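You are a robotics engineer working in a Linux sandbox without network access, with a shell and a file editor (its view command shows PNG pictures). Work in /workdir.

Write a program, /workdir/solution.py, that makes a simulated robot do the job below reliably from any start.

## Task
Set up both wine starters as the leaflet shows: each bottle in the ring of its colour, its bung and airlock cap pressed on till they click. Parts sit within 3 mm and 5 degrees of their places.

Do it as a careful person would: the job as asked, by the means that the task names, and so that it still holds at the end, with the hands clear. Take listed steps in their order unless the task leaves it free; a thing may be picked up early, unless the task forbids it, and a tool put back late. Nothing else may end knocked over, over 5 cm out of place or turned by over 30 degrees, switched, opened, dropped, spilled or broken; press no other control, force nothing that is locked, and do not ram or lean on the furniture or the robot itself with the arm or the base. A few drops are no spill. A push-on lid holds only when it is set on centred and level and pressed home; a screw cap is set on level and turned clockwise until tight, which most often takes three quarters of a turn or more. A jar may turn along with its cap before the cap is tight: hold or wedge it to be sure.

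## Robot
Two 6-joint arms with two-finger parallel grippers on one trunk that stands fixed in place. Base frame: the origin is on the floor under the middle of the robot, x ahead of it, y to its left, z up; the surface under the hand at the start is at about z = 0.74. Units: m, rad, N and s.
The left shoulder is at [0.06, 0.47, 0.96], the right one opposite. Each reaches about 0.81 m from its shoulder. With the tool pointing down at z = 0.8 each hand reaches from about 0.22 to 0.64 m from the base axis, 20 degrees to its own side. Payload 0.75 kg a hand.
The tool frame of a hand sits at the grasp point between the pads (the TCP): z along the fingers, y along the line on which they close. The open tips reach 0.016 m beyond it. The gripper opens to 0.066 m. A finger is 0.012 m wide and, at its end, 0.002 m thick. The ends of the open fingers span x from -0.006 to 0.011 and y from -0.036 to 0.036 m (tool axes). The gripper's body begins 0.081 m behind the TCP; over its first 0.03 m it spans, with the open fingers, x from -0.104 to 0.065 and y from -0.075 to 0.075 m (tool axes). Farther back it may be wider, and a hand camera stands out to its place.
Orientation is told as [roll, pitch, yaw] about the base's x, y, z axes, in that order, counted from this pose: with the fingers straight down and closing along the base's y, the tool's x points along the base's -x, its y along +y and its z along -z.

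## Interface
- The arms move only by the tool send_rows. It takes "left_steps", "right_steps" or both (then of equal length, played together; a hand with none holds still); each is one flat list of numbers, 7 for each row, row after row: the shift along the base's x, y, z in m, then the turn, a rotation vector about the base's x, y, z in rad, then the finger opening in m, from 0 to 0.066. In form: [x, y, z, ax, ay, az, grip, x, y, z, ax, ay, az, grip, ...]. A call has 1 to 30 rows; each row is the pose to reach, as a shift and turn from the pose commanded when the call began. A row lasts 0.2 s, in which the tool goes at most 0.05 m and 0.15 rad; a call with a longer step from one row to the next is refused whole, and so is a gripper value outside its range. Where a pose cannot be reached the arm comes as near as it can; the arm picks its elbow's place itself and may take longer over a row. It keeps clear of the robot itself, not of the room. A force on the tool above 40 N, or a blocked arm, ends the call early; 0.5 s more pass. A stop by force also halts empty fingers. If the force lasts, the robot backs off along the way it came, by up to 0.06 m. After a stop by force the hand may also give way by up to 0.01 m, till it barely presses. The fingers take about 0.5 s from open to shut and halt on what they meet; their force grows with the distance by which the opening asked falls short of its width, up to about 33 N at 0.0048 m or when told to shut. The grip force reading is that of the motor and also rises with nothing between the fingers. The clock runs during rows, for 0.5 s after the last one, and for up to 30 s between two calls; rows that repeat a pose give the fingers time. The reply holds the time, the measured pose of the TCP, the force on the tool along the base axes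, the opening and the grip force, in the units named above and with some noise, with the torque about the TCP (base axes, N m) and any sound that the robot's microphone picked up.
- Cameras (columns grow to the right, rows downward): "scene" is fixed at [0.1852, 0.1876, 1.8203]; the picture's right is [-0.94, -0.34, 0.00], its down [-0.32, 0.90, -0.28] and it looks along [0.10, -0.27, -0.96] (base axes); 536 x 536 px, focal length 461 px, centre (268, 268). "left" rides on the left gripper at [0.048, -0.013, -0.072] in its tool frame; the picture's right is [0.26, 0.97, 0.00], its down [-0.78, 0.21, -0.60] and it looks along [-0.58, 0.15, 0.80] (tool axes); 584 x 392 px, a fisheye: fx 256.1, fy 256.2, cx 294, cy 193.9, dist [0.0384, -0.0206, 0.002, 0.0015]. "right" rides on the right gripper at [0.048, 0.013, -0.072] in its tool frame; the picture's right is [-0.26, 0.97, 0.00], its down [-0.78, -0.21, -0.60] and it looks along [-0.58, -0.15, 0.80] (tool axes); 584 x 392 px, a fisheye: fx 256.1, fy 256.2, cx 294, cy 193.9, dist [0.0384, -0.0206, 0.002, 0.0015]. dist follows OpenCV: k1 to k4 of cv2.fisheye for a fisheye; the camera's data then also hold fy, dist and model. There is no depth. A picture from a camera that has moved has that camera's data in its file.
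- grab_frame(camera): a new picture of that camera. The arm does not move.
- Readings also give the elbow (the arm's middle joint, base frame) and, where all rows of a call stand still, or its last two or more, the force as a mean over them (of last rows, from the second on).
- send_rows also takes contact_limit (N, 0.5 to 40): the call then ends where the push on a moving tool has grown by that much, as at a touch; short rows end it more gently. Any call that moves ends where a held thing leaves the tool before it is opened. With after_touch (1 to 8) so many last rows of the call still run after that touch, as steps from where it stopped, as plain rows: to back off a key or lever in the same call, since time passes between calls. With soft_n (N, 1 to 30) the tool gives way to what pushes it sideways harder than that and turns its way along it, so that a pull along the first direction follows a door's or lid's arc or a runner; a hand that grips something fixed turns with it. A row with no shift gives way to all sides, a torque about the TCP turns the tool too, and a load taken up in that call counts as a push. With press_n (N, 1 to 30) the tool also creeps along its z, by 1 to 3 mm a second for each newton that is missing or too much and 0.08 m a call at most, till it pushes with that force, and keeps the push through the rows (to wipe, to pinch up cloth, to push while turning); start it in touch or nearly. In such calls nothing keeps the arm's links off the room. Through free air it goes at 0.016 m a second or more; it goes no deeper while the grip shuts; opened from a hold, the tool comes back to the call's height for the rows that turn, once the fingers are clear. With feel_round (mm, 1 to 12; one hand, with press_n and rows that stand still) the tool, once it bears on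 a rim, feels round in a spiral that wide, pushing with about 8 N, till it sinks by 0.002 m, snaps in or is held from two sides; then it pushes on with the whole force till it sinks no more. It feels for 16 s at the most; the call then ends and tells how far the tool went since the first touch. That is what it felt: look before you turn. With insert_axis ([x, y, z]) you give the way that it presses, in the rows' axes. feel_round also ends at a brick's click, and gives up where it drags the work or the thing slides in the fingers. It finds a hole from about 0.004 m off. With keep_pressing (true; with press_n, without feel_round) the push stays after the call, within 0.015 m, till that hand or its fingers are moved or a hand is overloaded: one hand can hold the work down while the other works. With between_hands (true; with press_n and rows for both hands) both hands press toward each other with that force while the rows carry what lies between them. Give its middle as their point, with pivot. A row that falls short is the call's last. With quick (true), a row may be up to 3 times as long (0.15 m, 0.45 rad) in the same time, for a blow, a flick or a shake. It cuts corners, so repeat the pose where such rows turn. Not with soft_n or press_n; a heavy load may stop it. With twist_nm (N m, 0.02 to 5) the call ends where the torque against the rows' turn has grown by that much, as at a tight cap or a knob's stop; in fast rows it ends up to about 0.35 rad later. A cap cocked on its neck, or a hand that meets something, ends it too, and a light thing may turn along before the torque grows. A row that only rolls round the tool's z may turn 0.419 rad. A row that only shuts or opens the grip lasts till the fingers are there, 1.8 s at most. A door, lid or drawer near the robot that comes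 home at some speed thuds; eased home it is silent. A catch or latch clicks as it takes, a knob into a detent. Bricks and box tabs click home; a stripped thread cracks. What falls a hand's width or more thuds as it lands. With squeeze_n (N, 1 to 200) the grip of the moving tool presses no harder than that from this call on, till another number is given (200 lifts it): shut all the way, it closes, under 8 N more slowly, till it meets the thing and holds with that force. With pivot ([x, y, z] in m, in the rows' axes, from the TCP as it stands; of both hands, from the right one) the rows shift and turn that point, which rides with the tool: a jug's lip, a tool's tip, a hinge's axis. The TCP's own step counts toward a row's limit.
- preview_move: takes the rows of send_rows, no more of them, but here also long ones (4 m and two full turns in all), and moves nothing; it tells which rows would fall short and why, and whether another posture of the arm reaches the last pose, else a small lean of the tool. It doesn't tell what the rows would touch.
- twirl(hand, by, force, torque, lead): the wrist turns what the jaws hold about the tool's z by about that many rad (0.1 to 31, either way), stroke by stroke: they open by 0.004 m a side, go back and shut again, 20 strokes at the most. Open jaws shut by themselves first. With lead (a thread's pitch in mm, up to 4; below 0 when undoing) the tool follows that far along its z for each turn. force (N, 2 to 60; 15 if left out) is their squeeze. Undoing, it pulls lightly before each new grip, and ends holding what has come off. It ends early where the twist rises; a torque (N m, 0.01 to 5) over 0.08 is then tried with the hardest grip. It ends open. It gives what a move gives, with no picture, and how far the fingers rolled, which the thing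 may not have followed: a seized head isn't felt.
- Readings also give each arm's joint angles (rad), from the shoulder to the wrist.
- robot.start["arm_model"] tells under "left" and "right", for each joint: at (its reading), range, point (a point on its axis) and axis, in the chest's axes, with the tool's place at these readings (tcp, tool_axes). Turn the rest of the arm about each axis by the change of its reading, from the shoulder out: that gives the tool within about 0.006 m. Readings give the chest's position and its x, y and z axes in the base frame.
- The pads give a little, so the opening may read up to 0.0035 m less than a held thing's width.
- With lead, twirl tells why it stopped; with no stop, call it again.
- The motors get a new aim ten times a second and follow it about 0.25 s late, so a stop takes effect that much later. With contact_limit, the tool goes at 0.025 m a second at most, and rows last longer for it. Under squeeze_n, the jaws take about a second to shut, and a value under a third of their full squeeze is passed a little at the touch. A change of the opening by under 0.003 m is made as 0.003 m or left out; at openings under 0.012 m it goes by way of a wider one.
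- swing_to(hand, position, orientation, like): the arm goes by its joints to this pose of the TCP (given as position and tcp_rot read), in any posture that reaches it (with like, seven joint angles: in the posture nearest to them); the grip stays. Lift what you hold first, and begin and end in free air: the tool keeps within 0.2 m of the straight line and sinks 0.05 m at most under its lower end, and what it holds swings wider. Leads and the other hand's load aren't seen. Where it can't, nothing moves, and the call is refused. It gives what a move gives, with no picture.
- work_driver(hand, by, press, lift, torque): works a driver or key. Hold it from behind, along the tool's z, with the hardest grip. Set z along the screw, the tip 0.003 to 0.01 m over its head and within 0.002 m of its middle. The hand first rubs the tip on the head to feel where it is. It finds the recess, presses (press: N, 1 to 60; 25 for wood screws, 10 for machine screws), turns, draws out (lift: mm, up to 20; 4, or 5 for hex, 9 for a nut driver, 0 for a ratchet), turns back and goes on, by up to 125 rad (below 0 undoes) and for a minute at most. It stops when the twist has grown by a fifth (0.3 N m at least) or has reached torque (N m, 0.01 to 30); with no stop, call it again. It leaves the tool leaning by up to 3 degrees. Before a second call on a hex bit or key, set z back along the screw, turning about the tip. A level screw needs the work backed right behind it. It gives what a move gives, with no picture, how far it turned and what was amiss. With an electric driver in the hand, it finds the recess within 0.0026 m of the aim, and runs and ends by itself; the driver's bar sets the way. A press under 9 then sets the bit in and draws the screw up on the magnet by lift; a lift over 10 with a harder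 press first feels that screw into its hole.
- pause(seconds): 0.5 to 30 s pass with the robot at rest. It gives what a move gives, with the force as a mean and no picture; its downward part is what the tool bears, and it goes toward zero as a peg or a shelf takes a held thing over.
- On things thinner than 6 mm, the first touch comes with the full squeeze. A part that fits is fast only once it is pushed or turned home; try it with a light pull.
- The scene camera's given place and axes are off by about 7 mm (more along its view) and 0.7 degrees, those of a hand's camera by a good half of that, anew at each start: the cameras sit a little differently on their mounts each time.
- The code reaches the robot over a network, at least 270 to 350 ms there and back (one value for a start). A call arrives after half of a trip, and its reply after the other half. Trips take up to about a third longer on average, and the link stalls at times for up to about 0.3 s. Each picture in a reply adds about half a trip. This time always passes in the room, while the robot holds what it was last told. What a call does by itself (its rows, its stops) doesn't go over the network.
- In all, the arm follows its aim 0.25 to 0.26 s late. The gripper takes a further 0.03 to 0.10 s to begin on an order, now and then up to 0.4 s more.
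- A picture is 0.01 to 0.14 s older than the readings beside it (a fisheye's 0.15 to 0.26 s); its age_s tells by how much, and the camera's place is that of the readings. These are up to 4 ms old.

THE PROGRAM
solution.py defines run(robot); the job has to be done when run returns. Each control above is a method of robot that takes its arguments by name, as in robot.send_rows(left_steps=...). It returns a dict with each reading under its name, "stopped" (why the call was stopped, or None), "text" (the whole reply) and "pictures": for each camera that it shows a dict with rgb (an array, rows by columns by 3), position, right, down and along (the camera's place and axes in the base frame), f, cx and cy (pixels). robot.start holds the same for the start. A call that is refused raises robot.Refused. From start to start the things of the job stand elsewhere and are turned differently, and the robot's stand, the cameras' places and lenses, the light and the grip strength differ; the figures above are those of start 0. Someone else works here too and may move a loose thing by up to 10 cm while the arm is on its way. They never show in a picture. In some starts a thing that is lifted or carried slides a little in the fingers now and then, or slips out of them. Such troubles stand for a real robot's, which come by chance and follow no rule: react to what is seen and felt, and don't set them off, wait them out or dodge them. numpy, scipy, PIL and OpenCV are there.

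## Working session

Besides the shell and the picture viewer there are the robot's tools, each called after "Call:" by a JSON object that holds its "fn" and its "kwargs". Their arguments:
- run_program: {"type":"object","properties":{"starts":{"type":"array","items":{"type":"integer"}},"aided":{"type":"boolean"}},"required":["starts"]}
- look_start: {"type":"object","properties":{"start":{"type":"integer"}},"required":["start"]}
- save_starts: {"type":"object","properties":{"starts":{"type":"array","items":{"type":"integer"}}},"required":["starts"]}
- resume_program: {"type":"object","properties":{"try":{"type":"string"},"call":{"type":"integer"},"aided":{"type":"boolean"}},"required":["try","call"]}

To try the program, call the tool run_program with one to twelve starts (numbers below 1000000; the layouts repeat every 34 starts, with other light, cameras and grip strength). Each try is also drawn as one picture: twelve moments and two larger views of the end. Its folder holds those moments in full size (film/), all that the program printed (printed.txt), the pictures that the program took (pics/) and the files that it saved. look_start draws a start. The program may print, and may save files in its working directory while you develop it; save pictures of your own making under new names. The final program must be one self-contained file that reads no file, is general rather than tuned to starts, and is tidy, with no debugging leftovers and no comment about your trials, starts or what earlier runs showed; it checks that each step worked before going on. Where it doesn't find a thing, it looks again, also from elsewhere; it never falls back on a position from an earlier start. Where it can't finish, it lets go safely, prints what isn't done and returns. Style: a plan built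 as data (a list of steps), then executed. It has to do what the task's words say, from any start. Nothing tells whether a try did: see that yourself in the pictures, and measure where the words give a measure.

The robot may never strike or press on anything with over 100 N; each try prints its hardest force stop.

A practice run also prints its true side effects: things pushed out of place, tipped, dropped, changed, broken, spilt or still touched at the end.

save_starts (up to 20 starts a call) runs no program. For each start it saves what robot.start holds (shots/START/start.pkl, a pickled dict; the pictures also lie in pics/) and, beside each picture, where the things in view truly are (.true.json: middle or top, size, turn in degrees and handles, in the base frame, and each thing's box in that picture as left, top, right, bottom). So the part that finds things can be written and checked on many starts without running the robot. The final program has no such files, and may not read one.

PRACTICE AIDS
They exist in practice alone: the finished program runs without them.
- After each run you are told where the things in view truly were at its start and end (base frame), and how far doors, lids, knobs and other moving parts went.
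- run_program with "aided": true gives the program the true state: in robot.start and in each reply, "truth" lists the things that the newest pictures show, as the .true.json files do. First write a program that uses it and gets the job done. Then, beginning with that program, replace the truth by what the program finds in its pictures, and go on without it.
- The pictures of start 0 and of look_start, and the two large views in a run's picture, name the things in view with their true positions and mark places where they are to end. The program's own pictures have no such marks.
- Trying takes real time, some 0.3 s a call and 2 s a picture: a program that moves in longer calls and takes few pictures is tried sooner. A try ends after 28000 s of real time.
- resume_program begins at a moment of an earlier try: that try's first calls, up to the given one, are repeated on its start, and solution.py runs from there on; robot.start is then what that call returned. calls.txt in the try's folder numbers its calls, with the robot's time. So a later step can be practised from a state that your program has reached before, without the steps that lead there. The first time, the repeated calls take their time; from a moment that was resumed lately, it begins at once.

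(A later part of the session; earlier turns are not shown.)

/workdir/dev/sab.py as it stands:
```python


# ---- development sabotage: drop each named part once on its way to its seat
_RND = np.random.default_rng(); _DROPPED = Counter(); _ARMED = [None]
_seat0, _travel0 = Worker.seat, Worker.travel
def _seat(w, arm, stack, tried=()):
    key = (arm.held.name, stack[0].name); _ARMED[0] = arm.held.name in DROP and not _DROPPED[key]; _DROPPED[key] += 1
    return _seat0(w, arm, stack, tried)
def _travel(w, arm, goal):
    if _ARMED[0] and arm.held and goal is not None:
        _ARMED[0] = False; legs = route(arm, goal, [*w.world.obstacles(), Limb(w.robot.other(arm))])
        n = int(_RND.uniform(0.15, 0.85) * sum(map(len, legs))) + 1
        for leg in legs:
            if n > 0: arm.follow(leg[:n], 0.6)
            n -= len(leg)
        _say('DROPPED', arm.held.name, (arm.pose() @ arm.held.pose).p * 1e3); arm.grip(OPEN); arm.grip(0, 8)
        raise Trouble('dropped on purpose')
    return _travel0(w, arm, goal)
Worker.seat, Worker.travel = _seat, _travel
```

```bash
cd /workdir && cat src/40_survey.py; sed -n 105,200p src/45_world.py; cat dev/offl.py
```

```text
# ---------------------------------------------------------------- calibration

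def balance_colours(arm, views):
    """Set the camera's gains so that the table has its usual colour."""
    spots = grid(np.arange(0.24, 0.62, 0.01), np.arange(-0.45, 0.45, 0.01), [TABLE])
    colours = np.vstack([sample(view.rgb, view.project(spots)[None])[0][view.sees(spots)] for view in views])
    tint = colours[:, 2] / (colours[:, 0] + 0.01)
    arm.balance = TABLE_COLOUR / np.median(colours[tint > np.median(tint)], axis=0)


def calibrate_mount(arm, views):
    """Find how the camera sits on the hand from where it sees the fingers."""
    fingers = Fingers(Pose(np.zeros(3)))
    for view in views:
        view.pose, view.fingers = arm.mount, []
    motions = freedom([4 * MM, 4 * MM, 5.5 * MM], [0.3 * DEG] * 3, arm.mount.p, arm.mount.R)
    move([fingers], search([fingers], motions[:, :3], views))
    fit([([fingers], motions)], views)
    share = support(fingers, views)
    arm.mount = fingers.pose.inverse() @ arm.mount
    for view in views:
        view.place()
    if share < 0.6:
        raise Trouble(f"the {arm.side} camera does not show its fingers")


def calibrate_arms(arms, views, sightings):
    """Fit the arms' errors and the things' places on the table to sightings, which are triples
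    of a view, a thing and the direction to its middle in the camera's axes."""
    things = list(dict.fromkeys(thing for _, thing, _ in sightings))
    view_of, thing_of = np.array([(views.index(view), things.index(thing)) for view, thing, _ in sightings]).T
    directions = np.array([sighting[2] for sighting in sightings])
    middles = np.array([thing.middle for thing in things])

    def unpack(values):
        errors = ERRORS_USUAL + ERRORS_SPREAD * values[:18].reshape(2, 9)
        return dict(zip(arms, errors)), np.pad(values[18:].reshape(-1, 2), [(0, 0), (0, 1)]) * 0.03

    def misses(values, outlier):
        errors, shifts = unpack(values)
        cameras = [view.arm.pose(view.q, errors[view.arm]) @ view.arm.mount for view in views]
        places, axes = np.array([c.p for c in cameras])[view_of], np.array([c.R for c in cameras])[view_of]
        miss = unit((middles + shifts)[thing_of] - places) - np.einsum("nij,nj->ni", axes, directions)
        miss /= (1 + (norm(miss)[:, None] / outlier) ** 2) ** 0.4
        return np.r_[miss.ravel() / (0.25 * DEG), values]

    values = np.r_[np.ravel([(arm.errors - ERRORS_USUAL) / ERRORS_SPREAD for arm in arms]), np.zeros(2 * len(things))]
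    for outlier in (3 * DEG, 0.6 * DEG):
        values = least_squares(misses, values, args=(outlier,), ftol=1e-4).x
    errors, shifts = unpack(values)
    for arm in arms:
        arm.errors = errors[arm]
    for thing, shift in zip(things, shifts):
        thing.pose = thing.pose.shifted(shift)
    for view in views:
        view.place()
    return things


def sighting(view, thing, middle):
    return view, thing, unit(view.pose.inverse() @ middle)


# ---------------------------------------------------------------- finding things

CELL = 3 * MM
MAP_X, MAP_Y = np.arange(0.14, 0.9, CELL), np.arange(-0.62, 0.66, CELL)
# Red less green and green less blue, as shares of the brightness, and the brightness; their spreads.
# The brightness of pale parts is counted against their surroundings, so that shade does not hide them.
LOOKS = {
    "table": ((-0.16, -0.16, 0.36), (0.08, 0.08, 0.17)),
    "purple": ((0.28, -0.42, 0.3), (0.15, 0.22, 0.3)),
    "yellow": ((0.24, 0.75, 0.47), (0.15, 0.25, 0.35)),
    "plum bottle": ((0.15, -0.06, 0.3), (0.11, 0.12, 0.25)),
    "apple bottle": ((0.23, 0.44, 0.45), (0.12, 0.17, 0.3)),
    "bung": ((0.73, 0.18, 0.35), (0.2, 0.12, 0.3)),
    "cap": ((1.17, 0.06, 0.3), (0.28, 0.14, 0.3)),
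    "airlock": ((-0.13, -0.07, 1.8), (0.09, 0.09, 0.5)),
    "bell": ((-0.03, -0.02, 1.8), (0.09, 0.1, 0.5)),
    "paper": ((0, 0.01, 0.78), (0.08, 0.1, 0.35)),
    "block": ((0.16, 0.2, 0.5), (0.07, 0.08, 0.2)),
}
BANDS = {"plum bottle": "purple", "apple bottle": "yellow"}
SHOWS_AT = {"bung": [0.02], "cap": [0.009], "bell": [0.016], "airlock": [0.05, 0.018]}  # heights over the table
# How a part lies on its side: its tilt in degrees and the height of its middle in millimetres.
LYING = {"plum bottle": (92, 31), "apple bottle": (92, 31), "bung": (68, 17), "airlock": (90, 18),
         "bell": (90, 11), "cap": (90, 21.5)}
LEAST_SUPPORT = {"plum bottle": 0.35, "apple bottle": 0.35, "airlock": 0.39, "bell": 0.56}
CERTAIN = 1.4  # a thing that shows so well needs no further search
LEAFLET_WIDTH, LEAFLET_DEPTH, LEAFLET_HEIGHT = 0.42, 0.193, 0.265
WALL_GAP = 0.03  # between the table and a wall


def likeness(rgb, look):
    """How much colours resemble a look, from 0 to 1."""
    red, green, blue = np.moveaxis(rgb, -1, 0)
    light = (red + green + blue) / 3
    features = [(red - green) / (light + 0.04), (green - blue) / (light + 0.04), light]
    if look in ("airlock", "bell"):
        around = cv2.medianBlur(np.uint8(light.clip(0.1, 1) * 255), 35) / 255
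        features[2] = np.minimum(light / around, LOOKS[look][0][2])
    distance = sum(((value - usual) / spread) ** 2 for value, usual, spread in zip(features, *LOOKS[look]))
    return 1 / (1 + distance ** 3)


class TableMap:
    """Level layers above the table that tell in what share of the views a place has some look."""

    def __init__(self, views, xs=MAP_X, ys=MAP_Y):
        self.views, self.layers = views, {}
        self.spots = grid(xs, ys, [TABLE]).reshape(len(xs), len(ys), 3)
        pixels = grid(np.arange(0, 392, 4), np.arange(0, 584, 4))[:, ::-1]
        self.clear = [view.sees(view.pose.p + 0.3 * view.rays(pixels)).reshape(98, 146).astype(np.float32)
                      for view in views]

    def singly(self, look, height):
        """For each view, the layer's likeness to a look, and where the view shows the layer."""
        if height not in self.layers:
            pixels = [view.project(self.spots + height * UP) for view in self.views]
            self.layers = {height: [(view.colours(at), (sample(clear, at / 4) > 0.9) & view.covers(at))
                                    for view, clear, at in zip(self.views, self.clear, pixels)]}
        return [(likeness(colours, look) * shown, shown) for colours, shown in self.layers[height]]

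    def layer(self, look, height):
        total, count = np.sum(self.singly(look, height), axis=0)
        return total / (count + 0.7)


def averaged(layer, inside, reach):
    """The mean of a layer over a region round each place; inside tells which offsets it holds."""
    offsets = np.arange(-round(reach / CELL), round(reach / CELL) + 1) * CELL
    kernel = inside(*np.meshgrid(offsets, offsets, indexing="ij")).astype(np.float32)
    return cv2.filter2D(layer, -1, kernel / kernel.sum(), borderType=cv2.BORDER_CONSTANT)


def over_disc(layer, outer, inner=0.0):
    return averaged(layer, lambda x, y: (np.hypot(x, y) <= outer) & (np.hypot(x, y) >= inner), outer)


def over_strip(layer, heading, ahead, aside):
    """The mean over offsets that lie in one range ahead and in another to either side."""
    def inside(x, y):
        forward, across = x * np.cos(heading) + y * np.sin(heading), np.abs(y * np.cos(heading) - x * np.sin(heading))
        return (forward >= ahead[0]) & (forward <= ahead[1]) & (across >= aside[0]) & (across <= aside[1])
    return averaged(layer, inside, np.hypot(np.abs(ahead).max(), aside[1]))


def summits(score, least, count=1):
    """The best places of a map, on the table."""
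    rows, columns = np.nonzero((score == ndimage.maximum_filter(score, 9)) & (score > least))
    order = np.argsort(-score[rows, columns])[:count]
    return [np.array([MAP_X[row], MAP_Y[column], TABLE]) for row, column in zip(rows[order], columns[order])]


def ring_score(layer):
    return over_disc(layer, 0.044, 0.036) - over_disc(layer, 0.027) - over_disc(layer, 0.062, 0.053)


def best_turned(score, headings, least):
    """The pose on the table where a score, which is a map for each heading, is highest."""
    heading = max(headings, key=lambda heading: score(heading).max())
    return [Pose(place, about_z(heading)) for place in summits(score(heading), least)]


def find_furniture(table):
    """The leaflet, by the foot of its face, and the drilled block."""
    bare, paper, wood = table.layer("table", 0), table.layer("paper", 0), table.layer("block", 0.026)
    half, slope = LEAFLET_WIDTH / 2, unit([LEAFLET_HEIGHT, 0, LEAFLET_DEPTH / 2])
    tent = np.array([[-slope[0], 0, slope[2], 0], [*slope, LEAFLET_DEPTH * slope[0]],
                     [0, 1, 0, half], [0, -1, 0, half], [0, 0, 1, LEAFLET_HEIGHT]])

    def leaflet_score(heading):
        face = over_strip(paper, heading, (0.003, 0.02), (0, half))
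        before = over_strip(bare, heading, (-0.02, -0.003), (0, half))
        beside = over_strip(paper, heading, (0, 0.02), (half + 0.005, half + 0.04))
        return face * before * (1 - beside) ** 2

    def block_score(heading):
        return over_strip(wood, heading, (-0.028, 0.028), (0, 0.06))

    leaflets = best_turned(leaflet_score, np.arange(-76, 77, 2) * DEG, 0.2)
    blocks = best_turned(block_score, np.arange(0, 180, 6) * DEG, 0.3)
    return [Block(pose, tent) for pose in leaflets] + [Block(pose, box_faces(0.056, 0.12, 0.028)) for pose in blocks]


def find_walls(views):
    """Those sides of the least rectangle round the table's top beyond which it is pale."""
    room = TableMap(views, np.arange(0, 1.3, 0.01), np.arange(-0.9, 0.9, 0.01))
    top, pale = room.spots[ndimage.binary_opening(room.layer("table", 0) > 0.4, iterations=3)], room.layer("paper", 0)
    if len(top) == 0:
        raise Trouble("the table is not to be seen")
    heading = min(np.arange(90) * DEG, key=lambda heading: np.ptp(top @ about_z(heading), axis=0)[:2].prod())
    for axes in map(about_z, heading + np.arange(4) * 90 * DEG):
        (_, first, _), (edge, last, _) = (top @ axes).min(0), (top @ axes).max(0)
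        out, along, _ = np.moveaxis(room.spots @ axes, -1, 0)
        beyond = (np.abs(out - edge - 0.09) < 0.05) & (along > first) & (along < last)
        if edge > 0 and pale[beyond].sum() > 0.35 * beyond.sum():
            yield Block(Pose(TABLE * UP, axes), np.array([[-1, 0, 0, -edge - WALL_GAP], [0, 0, -1, 0]]))


def candidates(name, table):
    """Where a thing of that name may be, the likeliest first: each a list of poses over one place."""
    if name.endswith("ring"):
        places = summits(ring_score(table.layer(name.split()[0], 0.027)), 0.15, 2)
        return [[Pose(place)] for place in places]
    if name in BANDS:
        score = over_disc(table.layer(name, 0.06), 0.024) * over_disc(table.layer(BANDS[name], 0.138), 0.02)
        wine, band = table.layer(name, 0.04), table.layer(BANDS[name], 0.04)

        def lying_score(heading):
            return over_strip(wine, heading, (-0.068, 0.012), (0, 0.022)) * over_strip(band, heading, (0.052, 0.068), (0, 0.016))

        return ([[Pose(place)] for place in summits(score, 0.02, 3)]
                + [[lying_pose(name, pose.p, bearing(pose.R[:, 0]))]
                   for pose in best_turned(lying_score, np.arange(0, 360, 10) * DEG, 0.02)])
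    radius, places = Thing(name, None).radius, []
    on_bare = 0.3 + over_disc(table.layer("table", 0), 0.04, 0.025)
    for layer in (table.layer(name, height) for height in SHOWS_AT[name]):
        score = over_disc(layer, 0.8 * radius) - over_disc(layer, 2.2 * radius, 1.6 * radius)
        places += summits(score * on_bare, 0.1, 6)
    return [resting_poses(name, place) for place in places]


def lying_pose(name, place, heading, least_tilt=0):
    tilt, height = LYING[name]
    axes = about_z(heading) @ about_y(max(tilt, least_tilt) * DEG)
    return Pose(place + height * MM * UP - Thing(name, None).height / 2 * axes[:, 2], axes)


def resting_poses(name, place):
    """A part with its middle over a place: upright, on its head, then lying in all directions."""
    upright = Thing(name, Pose(place))
    return [upright.pose, upright.end_for_end(), *(lying_pose(name, place, heading) for heading in np.arange(12) * 30 * DEG)]


def on_table(thing, spread):
    """The freedom of a thing that rests on the table."""
    if not thing.lies:
        return freedom([spread, spread, 1 * MM], [0.7 * DEG, 0.7 * DEG, 0], thing.pose.p)
    return freedom([spread, spread, spread / 2], [0, 6 * DEG, 12 * DEG], thing.middle, about_z(bearing(thing.pose.axis)))


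def nearest_views(place, views, hiding=(), count=5):
    views = [view for view in views if view.sees(place[None] + 0.02 * UP, hiding)[0]]
    return sorted(views, key=lambda view: norm(view.pose.p - place))[:count]


def showing(thing, views, others):
    """How well a thing shows where it is taken to be; from 1 on it counts as seen."""
    return support(thing, views, others) / LEAST_SUPPORT.get(thing.name, 0.5)


def locate(thing, motions, views, others):
    """Fit a thing to the views and tell how well it shows in them."""
    move([thing], search([thing], motions, views, others))
    fit([([thing], motions)], views, others)
    return showing(thing, views, others)


def identify(name, poses, freedom_of, views, others):
    """How well a thing of that name shows near one of some poses, and the thing as it fits best."""
    best = -1, None
    for pose in poses:
        thing = Thing(name, pose)
        shown = locate(thing, freedom_of(thing), views, others)
        if shown > best[0] + 0.1:
            best = shown, thing
        if shown > CERTAIN:
            break
    return best


def calibrate(arms, views):
    """Calibrate both arms and cameras: roughly by the rings, then by the red parts as well."""
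    for arm in arms:
        own = [view for view in views if view.arm is arm]
        balance_colours(arm, own)
        calibrate_mount(arm, own)
    table, sightings = TableMap(views), []
    for colour in BANDS.values():
        found = [(view, place) for view, (layer, _) in zip(views, table.singly(colour, 0.027))
                 for place in summits(ring_score(layer), 0.42)]
        if len(found) < 3:
            raise Trouble(f"the {colour} ring is not to be seen")
        middle = np.median([place for _, place in found], axis=0)
        ring = Thing(colour + " ring", Pose(middle + (BOARD_TOP - TABLE) * UP))
        sightings += [sighting(view, ring, place + 0.025 * UP) for view, place in found]
    marks = calibrate_arms(arms, views, sightings)
    table, sightings = TableMap(views), []
    marks += [Thing(name, poses[0]) for name in ("bung", "cap") for poses in candidates(name, table)[:2]]
    for view, mark in itertools.product(views, marks):
        copy = replace(mark)
        if view.sees(mark.middle[None])[0] and locate(copy, freedom([4 * MM, 4 * MM, 0]), [view], ()) > CERTAIN:
            sightings.append(sighting(view, mark, copy.middle))
    if len(sightings) < 16:
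        raise Trouble("too little is to be seen to calibrate the arms")
    calibrate_arms(arms, views, sightings)


    """The loose parts, the obstacles, and each ring with the parts that are seated on it."""

    def __init__(self):
        self.stacks = {colour: [] for colour in BANDS.values()}
        self.loose, self.board, self.furniture, self.bare = [], None, [], None

    @property
    def things(self):
        return [thing for stack in self.stacks.values() for thing in stack] + self.loose

    def obstacles(self, *excepted):
        everything = (*self.things, PLATFORM, self.board, *self.furniture)
        return [each for each in everything if each is not None and each not in excepted]

    def missing(self, name):
        return FITTINGS[name].count - sum(thing.name == name for thing in self.things)

    def take_stock(self, views):
        """Find everything anew. What was seated stays so while it is seen in its place."""
        table, fresh = TableMap(views), World()
        fresh.furniture = [*find_furniture(table), *find_walls(views)]
        fresh.bare = over_disc(table.layer("table", 0), 0.04)
        rings = [ring for colour in self.stacks for ring in fresh.find(colour + " ring", 1, table, views, 0.55)]
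        if len(rings) < 2 or abs(norm(rings[0].pose.p - rings[1].pose.p) - 0.14) > 0.012:
            raise Trouble("the board is not to be seen")
        first, second = (ring.pose.p for ring in rings)
        board = Pose(np.r_[(first + second)[:2] / 2, TABLE], about_z(bearing(second - first)))
        fresh.board = Block(board, box_faces(0.27, 0.12, BOARD_TOP - TABLE))
        for ring, (colour, stack) in zip(rings, self.stacks.items()):
            fresh.stacks[colour] = standing(ring, len(stack), views)
        for name in FITTINGS:
            fresh.loose += fresh.find(name, fresh.missing(name), table, views)
        for stack in fresh.stacks.values():
            fresh.look_on_top(stack, views)
        return fresh

    def find(self, name, count, table, views, least=1):
        """Up to so many things of a name, those that show best."""
        found = []
        for poses in candidates(name, table) if count else ():
            place = level(Thing(name, poses[0]).middle) + TABLE * UP
            on_board = self.board is None or self.board.distance(place + 7 * MM * UP) < 0
            rise = on_board * (BOARD_TOP - TABLE) * UP
            place, poses = place + rise, [pose.shifted(rise) for pose in poses]
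            near = nearest_views(place, views, self.furniture)
            certain = [thing for shown, thing in found if shown > CERTAIN]
            free = all(other.distance(place + [3 * MM * UP, 30 * MM * UP]).min() > 6 * MM
                       for other in (*self.things, *self.furniture, *certain))
            if len(certain) < count and free and len(near) > 1:
                shown, thing = identify(name, poses, lambda thing: on_table(thing, 5 * MM), near, self.things)
                rivals = [pair for pair in found if norm(pair[1].middle - thing.middle) < 2 * thing.radius]
                if shown > max([least, *(other for other, _ in rivals)]):
                    found = [pair for pair in found if pair not in rivals] + [(shown, thing)]
        return [thing for _, thing in sorted(found, key=lambda pair: -pair[0])[:count]]

    def look_on_top(self, stack, views):
        """Look for a missing part on the stack that needs it, where it may have come to rest.
        A bell is left out: in an airlock it can be told only from above."""
        name, seat = next_for(stack), top_of(stack)
        if name not in (None, "bell") and self.missing(name):
            poses = [seat.pose @ Pose(height * UP) for height in (FITTINGS[name].home, FITTINGS[name].rim)]
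            near = nearest_views(poses[0].p, views, count=7)
            shown, part = identify(name, poses, lambda part: on_seat(part, 3 * MM, 4 * DEG), near, self.things)
            if shown > 1:
                self.loose.append(part)

    def free_places(self):
        """Places on the bare table with room round them."""
        places = grid(MAP_X[::10], MAP_Y[::10], [TABLE])
        free = (self.bare[::10, ::10].ravel() > 0.6) & (np.abs(places[:, 0] - 0.42) < 0.19)
        for other in self.obstacles():
            free &= other.distance(places + 0.01 * UP) > 0.055
        return places[free]


def standing(ring, length, views):
    """The stack of a length on a ring, less those parts at its top that the views do not show."""
    stack = [ring]
    while len(stack) < length:
        stack.append(Thing(next_for(stack), home_pose(next_for(stack), top_of(stack))))
    column, top = stack[1:], top_of(stack)
    if column:
        near, motions = nearest_views(top.middle, views, count=7), on_seat(column[0], 2 * MM, 0.4 * DEG)
        move(column, search(column, motions, near, stack))
        fit([(column, motions)], near, stack)
        if showing(top, near, stack) < 0.6:
            return standing(ring, stack.index(top), views)
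    return stack


"""rebuild views from a run's pics (no recorder)"""
import sys,pickle,glob,json,numpy as np,types
from PIL import Image
from st import load
def setup(src,run,start):
    S=load(src)
    st=pickle.load(open(f'/workdir/shots/{start}/start.pkl','rb'))
    C=types.SimpleNamespace(start=st)
    w=S.Worker(C); nominal={a.side:a.mount for a in w.arms}
    for a in w.arms: a.q=S.station(a,*S.PARK)
    def views(lo,hi):
        out=[]
        for f in sorted(glob.glob(f'/workdir/runs/{run}/pics/*.png')):
            n,side=f.split('/')[-1][:-4].split('_')
            if not lo<=int(n)<=hi or side=='scene': continue
            p=json.load(open(f[:-3]+'json')); p['rgb']=np.array(Image.open(f).convert('RGB'))
            a=next(a for a in w.arms if a.side==side)
            e=a.errors; a.errors=np.zeros(9); a.q=a.solve(S.camera_pose(p)@nominal[side].inverse(),-0.3); a.errors=e
            v=S.View(p,a); v.index=int(n); out.append(v); a.q=S.station(a,*S.PARK)
        return out
    return S,w,views
if __name__=='__main__':
    S,w,views=setup('src','044_start105',105)
    np.set_printoptions(precision=1,suppress=True)
    v=views(1,69); S.calibrate(w.arms,v); w.world=w.world.take_stock(v)
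    show=lambda W:print(' '.join(f"{t.name}{(t.pose.p * 1e3).round().astype(int).tolist()}" + ('' if t.pose.axis[2] > .99 else f'z{t.pose.axis[2]:.2f}') for t in W.things))
    show(w.world)
    W=w.world
    for n,c in (('plum bottle','purple'),('apple bottle','yellow'),('bung','purple')):
        W.stacks[c].append(S.Thing(n,S.home_pose(n,S.top_of(W.stacks[c]))))
    for lo,hi in ((366,411),(417,458),(463,501)):
        W2=W.take_stock(views(lo,hi)); show(W2)
    w.world=W2
    for a in w.arms: a.robot=None
    pickle.dump((w.arms,w.world),open('st_105.pkl','wb'))
    try: m=w.choose('bung',W2.stacks['yellow']); print(m.cost,m.seats)
    except S.Trouble as e: print(e)
```

View /workdir/runs/051_start124/film.png

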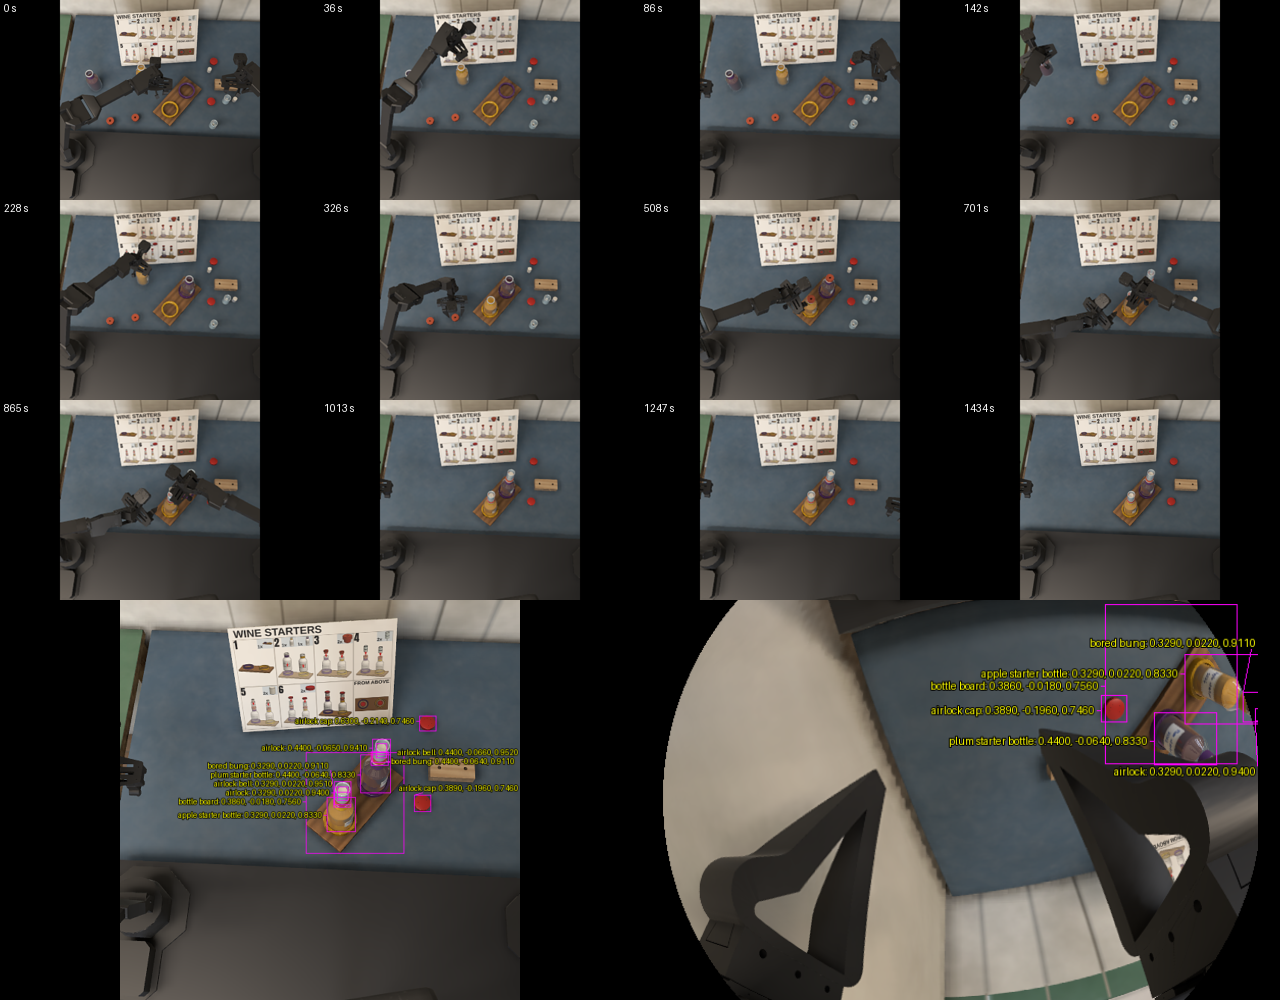

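```bash
cd /workdir && ls && diff -r src src_bak11; cat build.sh; cat sab.sh
```

```text
build.sh
dev
pics
runs
sab.sh
shots
solution.py
src
src_bak1
src_bak10
src_bak11
src_bak2
src_bak3
src_bak4
src_bak5
src_bak6
src_bak7
src_bak8
src_bak9
start0
tr.sh
v
diff -r src/45_world.py src_bak11/45_world.py
161,162c161
<         """Look for a missing part on the stack that needs it, where it may have come to rest.
<         A bell is left out: in an airlock it can be told only from above."""
---
>         """Look for a missing part on the stack that needs it, where it may have come to rest."""
164,165c163,165
<         if name not in (None, "bell") and self.missing(name):
<             poses = [seat.pose @ Pose(height * UP) for height in (FITTINGS[name].home, FITTINGS[name].rim)]
---
>         if name and self.missing(name):
>             fitting = FITTINGS[name]
>             poses = [seat.pose @ Pose(height * UP) for height in (fitting.home + fitting.drop, fitting.rim)]
#!/bin/sh
cd /workdir
if [ "$1" = final ]; then cat src/*.py > solution.py; else cat src/*.py dev/rec.py > solution.py; fi
python3 -c "import ast;ast.parse(open('/workdir/solution.py').read())" && wc -l solution.py
#!/bin/sh
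cd /workdir; ./build.sh; cat dev/sab.py >> solution.py; printf '%s\n' "$@" >> solution.py
```

```bash
cd /workdir && ./build.sh final && cat src/45_world.py && cat dev/sab.py && wc -l src/*.py
```

```text
2042 solution.py
# ---------------------------------------------------------------- what stands where

@dataclass(frozen=True)
class Fitting:
    """How a part is held and seated. Heights are of its foot over the foot of the thing below."""
    count: int
    grip: float  # the height on the part at which the pads take it
    width: float  # its width there
    rim: float  # where it meets the rim of its seat
    home: float  # where it ends
    play: float  # how near to the middle it is brought before it is put in
    force: float  # the hardest push that it gets
    squeeze: float = LIGHT_GRIP  # the grip in which it is carried
    pitch: float = 35  # the best angle between the fingers and its axis, in degrees
    lower: float = 0.0  # how far down slanting fingers take it, so that their camera sees the seat
    swing: float = 4 * DEG  # by how much a single look may turn it in the grip
    clicks: bool = False
    drop: float = 0.0  # how far above home it is let go
    weight: float = 0.0
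    slack: float = 3.5 * MM  # how far from home it may appear to be


BOTTLE = Fitting(1, 138 * MM, 39 * MM, 18 * MM, 0.0, 1.0 * MM, 6, squeeze=FULL_GRIP, pitch=18, weight=4.8, slack=5 * MM)
FITTINGS = {
    "plum bottle": BOTTLE,
    "apple bottle": BOTTLE,
    "bung": Fitting(2, 26 * MM, 36 * MM, 158 * MM, 142 * MM, 0.8 * MM, 34, clicks=True),
    "airlock": Fitting(2, 56 * MM, 34 * MM, 29 * MM, 5 * MM, 0.7 * MM, 6, pitch=30, lower=13 * MM),
    "bell": Fitting(2, 27 * MM, 22 * MM, 78 * MM, 35 * MM, 0.5 * MM, 0, swing=0.4 * DEG, drop=27 * MM),
    "cap": Fitting(2, 10 * MM, 43 * MM, 78 * MM, 69 * MM, 0.6 * MM, 34, squeeze=FULL_GRIP, clicks=True),
}
BORES = {"bell": 8.4, "cap": 17.8}  # the radius of the open end, in millimetres
PLATFORM = Block(Pose(np.array([-0.13, 0, 0])), box_faces(0.6, 1.3, 0.85))


def home_pose(name, seat):
    return seat.pose @ Pose(FITTINGS[name].home * UP)


def top_of(stack):
    """The thing in a stack that takes the next part."""
    return next(thing for thing in reversed(stack) if thing.name != "bell")


def next_for(stack):
    """The name of the part that a stack needs next, or None."""
    bottle = next(name for name, colour in BANDS.items() if stack[0].name.startswith(colour))
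    return (bottle, "bung", "airlock", "bell", "cap", None)[len(stack) - 1]


def at_home(part, seat):
    proper = Thing(part.name, home_pose(part.name, seat))
    near = norm(part.middle - proper.middle) < FITTINGS[part.name].slack
    return near and angle_between(part.pose.axis, proper.pose.axis) < 4 * DEG


def entered(part, stack):
    """Whether a part is the one that a stack needs and has its foot in the seat."""
    foot = top_of(stack).pose.inverse() @ part.pose.p
    return part.name == next_for(stack) and norm(level(foot)) < 5 * MM and foot[2] < FITTINGS[part.name].rim - 2 * MM


def colours_round(thing, view, radii, heights, angles):
    """The colours at points of a thing, given in millimetres, by radius, height and angle."""
    radius, height, angle = grid(radii, heights, angles).T
    points = thing.pose @ (MM * np.column_stack([radius * np.cos(angle), radius * np.sin(angle), height]))
    return view.colours(view.project(points)[None]).reshape(len(radii), len(heights), len(angles), 3)


def bell_shows(airlock, view):
    """Whether a view from above has the top of a bell round the tube. That is about as light as the
    rim and of one colour, while the floor of an empty airlock is darker and reddish in patches."""
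    bell, angles = Thing("bell", home_pose("bell", airlock)), np.arange(36) * 10 * DEG
    red, green, blue = colours_round(bell, view, (2, 4, 6, 7, 8), [bell.height / MM], angles).T
    rim = colours_round(airlock, view, [16], [airlock.height / MM], angles)[..., 1]
    redness = (red - green) / (red + green + blue)
    return np.median(green) / np.median(rim) - 20 * np.abs(redness - np.median(redness)).mean() > 0.65


def wrong_way_round(part, view):
    """Whether a bell or a cap, whose outline is alike at both ends, is end for end to its pose.
    The open end has a dark inside, and the side has a groove near the closed end."""
    if part.name not in BORES:
        return False
    bore, height = BORES[part.name], part.height / MM
    eye = unit(part.pose.inverse() @ view.pose.p - part.height / 2 * UP)
    near_side, far_side = bearing(eye) + np.arange(-40, 41, 5) * DEG, bearing(eye) + np.arange(70, 291, 10) * DEG

    def groove(heights):
        light = colours_round(part, view, [part.radius / MM], heights, near_side)[0].mean((1, 2))
        return np.max(np.minimum(light[:-8], light[8:]) - light[4:-4])

    *inside, rim = colours_round(part, view, (bore - 1.6, bore - 4, bore + 1.3), [height * (eye[2] > 0)], far_side).sum(-1)
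    hollow = max(0.86 - np.median(np.min(inside, axis=0) / rim), -0.04) * (abs(eye[2]) > 0.25)
    from_end = np.arange(0.5, 6, 0.3)
    return groove(from_end) - groove(height - from_end) + 0.7 * hollow * np.sign(eye[2]) > 0


def on_seat(thing, spread, tilt):
    """The freedom of a thing in a ring or on another part."""
    return freedom([spread] * 3, [tilt, tilt, 0], thing.middle)


class World:
    """The loose parts, the obstacles, and each ring with the parts that are seated on it."""

    def __init__(self):
        self.stacks = {colour: [] for colour in BANDS.values()}
        self.loose, self.board, self.furniture, self.bare = [], None, [], None

    @property
    def things(self):
        return [thing for stack in self.stacks.values() for thing in stack] + self.loose

    def obstacles(self, *excepted):
        everything = (*self.things, PLATFORM, self.board, *self.furniture)
        return [each for each in everything if each is not None and each not in excepted]

    def missing(self, name):
        return FITTINGS[name].count - sum(thing.name == name for thing in self.things)

    def take_stock(self, views):
        """Find everything anew. What was seated stays so while it is seen in its place."""
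        table, fresh = TableMap(views), World()
        fresh.furniture = [*find_furniture(table), *find_walls(views)]
        fresh.bare = over_disc(table.layer("table", 0), 0.04)
        rings = [ring for colour in self.stacks for ring in fresh.find(colour + " ring", 1, table, views, 0.55)]
        if len(rings) < 2 or abs(norm(rings[0].pose.p - rings[1].pose.p) - 0.14) > 0.012:
            raise Trouble("the board is not to be seen")
        first, second = (ring.pose.p for ring in rings)
        board = Pose(np.r_[(first + second)[:2] / 2, TABLE], about_z(bearing(second - first)))
        fresh.board = Block(board, box_faces(0.27, 0.12, BOARD_TOP - TABLE))
        for ring, (colour, stack) in zip(rings, self.stacks.items()):
            fresh.stacks[colour] = standing(ring, len(stack), views)
        for name in FITTINGS:
            fresh.loose += fresh.find(name, fresh.missing(name), table, views)
        for stack in fresh.stacks.values():
            fresh.look_on_top(stack, views)
        return fresh

    def find(self, name, count, table, views, least=1):
        """Up to so many things of a name, those that show best."""
        found = []
        for poses in candidates(name, table) if count else ():
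            place = level(Thing(name, poses[0]).middle) + TABLE * UP
            on_board = self.board is None or self.board.distance(place + 7 * MM * UP) < 0
            rise = on_board * (BOARD_TOP - TABLE) * UP
            place, poses = place + rise, [pose.shifted(rise) for pose in poses]
            near = nearest_views(place, views, self.furniture)
            certain = [thing for shown, thing in found if shown > CERTAIN]
            free = all(other.distance(place + [3 * MM * UP, 30 * MM * UP]).min() > 6 * MM
                       for other in (*self.things, *self.furniture, *certain))
            if len(certain) < count and free and len(near) > 1:
                shown, thing = identify(name, poses, lambda thing: on_table(thing, 5 * MM), near, self.things)
                rivals = [pair for pair in found if norm(pair[1].middle - thing.middle) < 2 * thing.radius]
                if shown > max([least, *(other for other, _ in rivals)]):
                    found = [pair for pair in found if pair not in rivals] + [(shown, thing)]
        return [thing for _, thing in sorted(found, key=lambda pair: -pair[0])[:count]]

    def look_on_top(self, stack, views):
        """Look for a missing part on the stack that needs it, where it may have come to rest.
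        A bell is left out: in an airlock it can be told only from above."""
        name, seat = next_for(stack), top_of(stack)
        if name not in (None, "bell") and self.missing(name):
            poses = [seat.pose @ Pose(height * UP) for height in (FITTINGS[name].home, FITTINGS[name].rim)]
            near = nearest_views(poses[0].p, views, count=7)
            shown, part = identify(name, poses, lambda part: on_seat(part, 3 * MM, 4 * DEG), near, self.things)
            if shown > 1:
                self.loose.append(part)

    def free_places(self):
        """Places on the bare table with room round them."""
        places = grid(MAP_X[::10], MAP_Y[::10], [TABLE])
        free = (self.bare[::10, ::10].ravel() > 0.6) & (np.abs(places[:, 0] - 0.42) < 0.19)
        for other in self.obstacles():
            free &= other.distance(places + 0.01 * UP) > 0.055
        return places[free]


def standing(ring, length, views):
    """The stack of a length on a ring, less those parts at its top that the views do not show."""
    stack = [ring]
    while len(stack) < length:
        stack.append(Thing(next_for(stack), home_pose(next_for(stack), top_of(stack))))
    column, top = stack[1:], top_of(stack)
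    if column:
        near, motions = nearest_views(top.middle, views, count=7), on_seat(column[0], 2 * MM, 0.4 * DEG)
        move(column, search(column, motions, near, stack))
        fit([(column, motions)], near, stack)
        if showing(top, near, stack) < 0.6:
            return standing(ring, stack.index(top), views)
    return stack




# ---- development sabotage: drop each named part once on its way to its seat
_RND = np.random.default_rng(); _DROPPED = Counter(); _ARMED = [None]
_seat0, _travel0 = Worker.seat, Worker.travel
def _seat(w, arm, stack, tried=()):
    key = (arm.held.name, stack[0].name); _ARMED[0] = arm.held.name in DROP and not _DROPPED[key]; _DROPPED[key] += 1
    return _seat0(w, arm, stack, tried)
def _travel(w, arm, goal):
    if _ARMED[0] and arm.held and goal is not None:
        _ARMED[0] = False; legs = route(arm, goal, [*w.world.obstacles(), Limb(w.robot.other(arm))])
        n = int(_RND.uniform(0.15, 0.85) * sum(map(len, legs))) + 1
        for leg in legs:
            if n > 0: arm.follow(leg[:n], 0.6)
            n -= len(leg)
        _say('DROPPED', arm.held.name, (arm.pose() @ arm.held.pose).p * 1e3); arm.grip(OPEN); arm.grip(0, 8)
        raise Trouble('dropped on purpose')
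    return _travel0(w, arm, goal)
Worker.seat, Worker.travel = _seat, _travel
  119 src/00_head.py
  177 src/10_shapes.py
  254 src/20_arm.py
  184 src/30_sight.py
  299 src/40_survey.py
  194 src/45_world.py
  233 src/50_space.py
  531 src/60_skills.py
   51 src/70_plan.py
 2042 total
```

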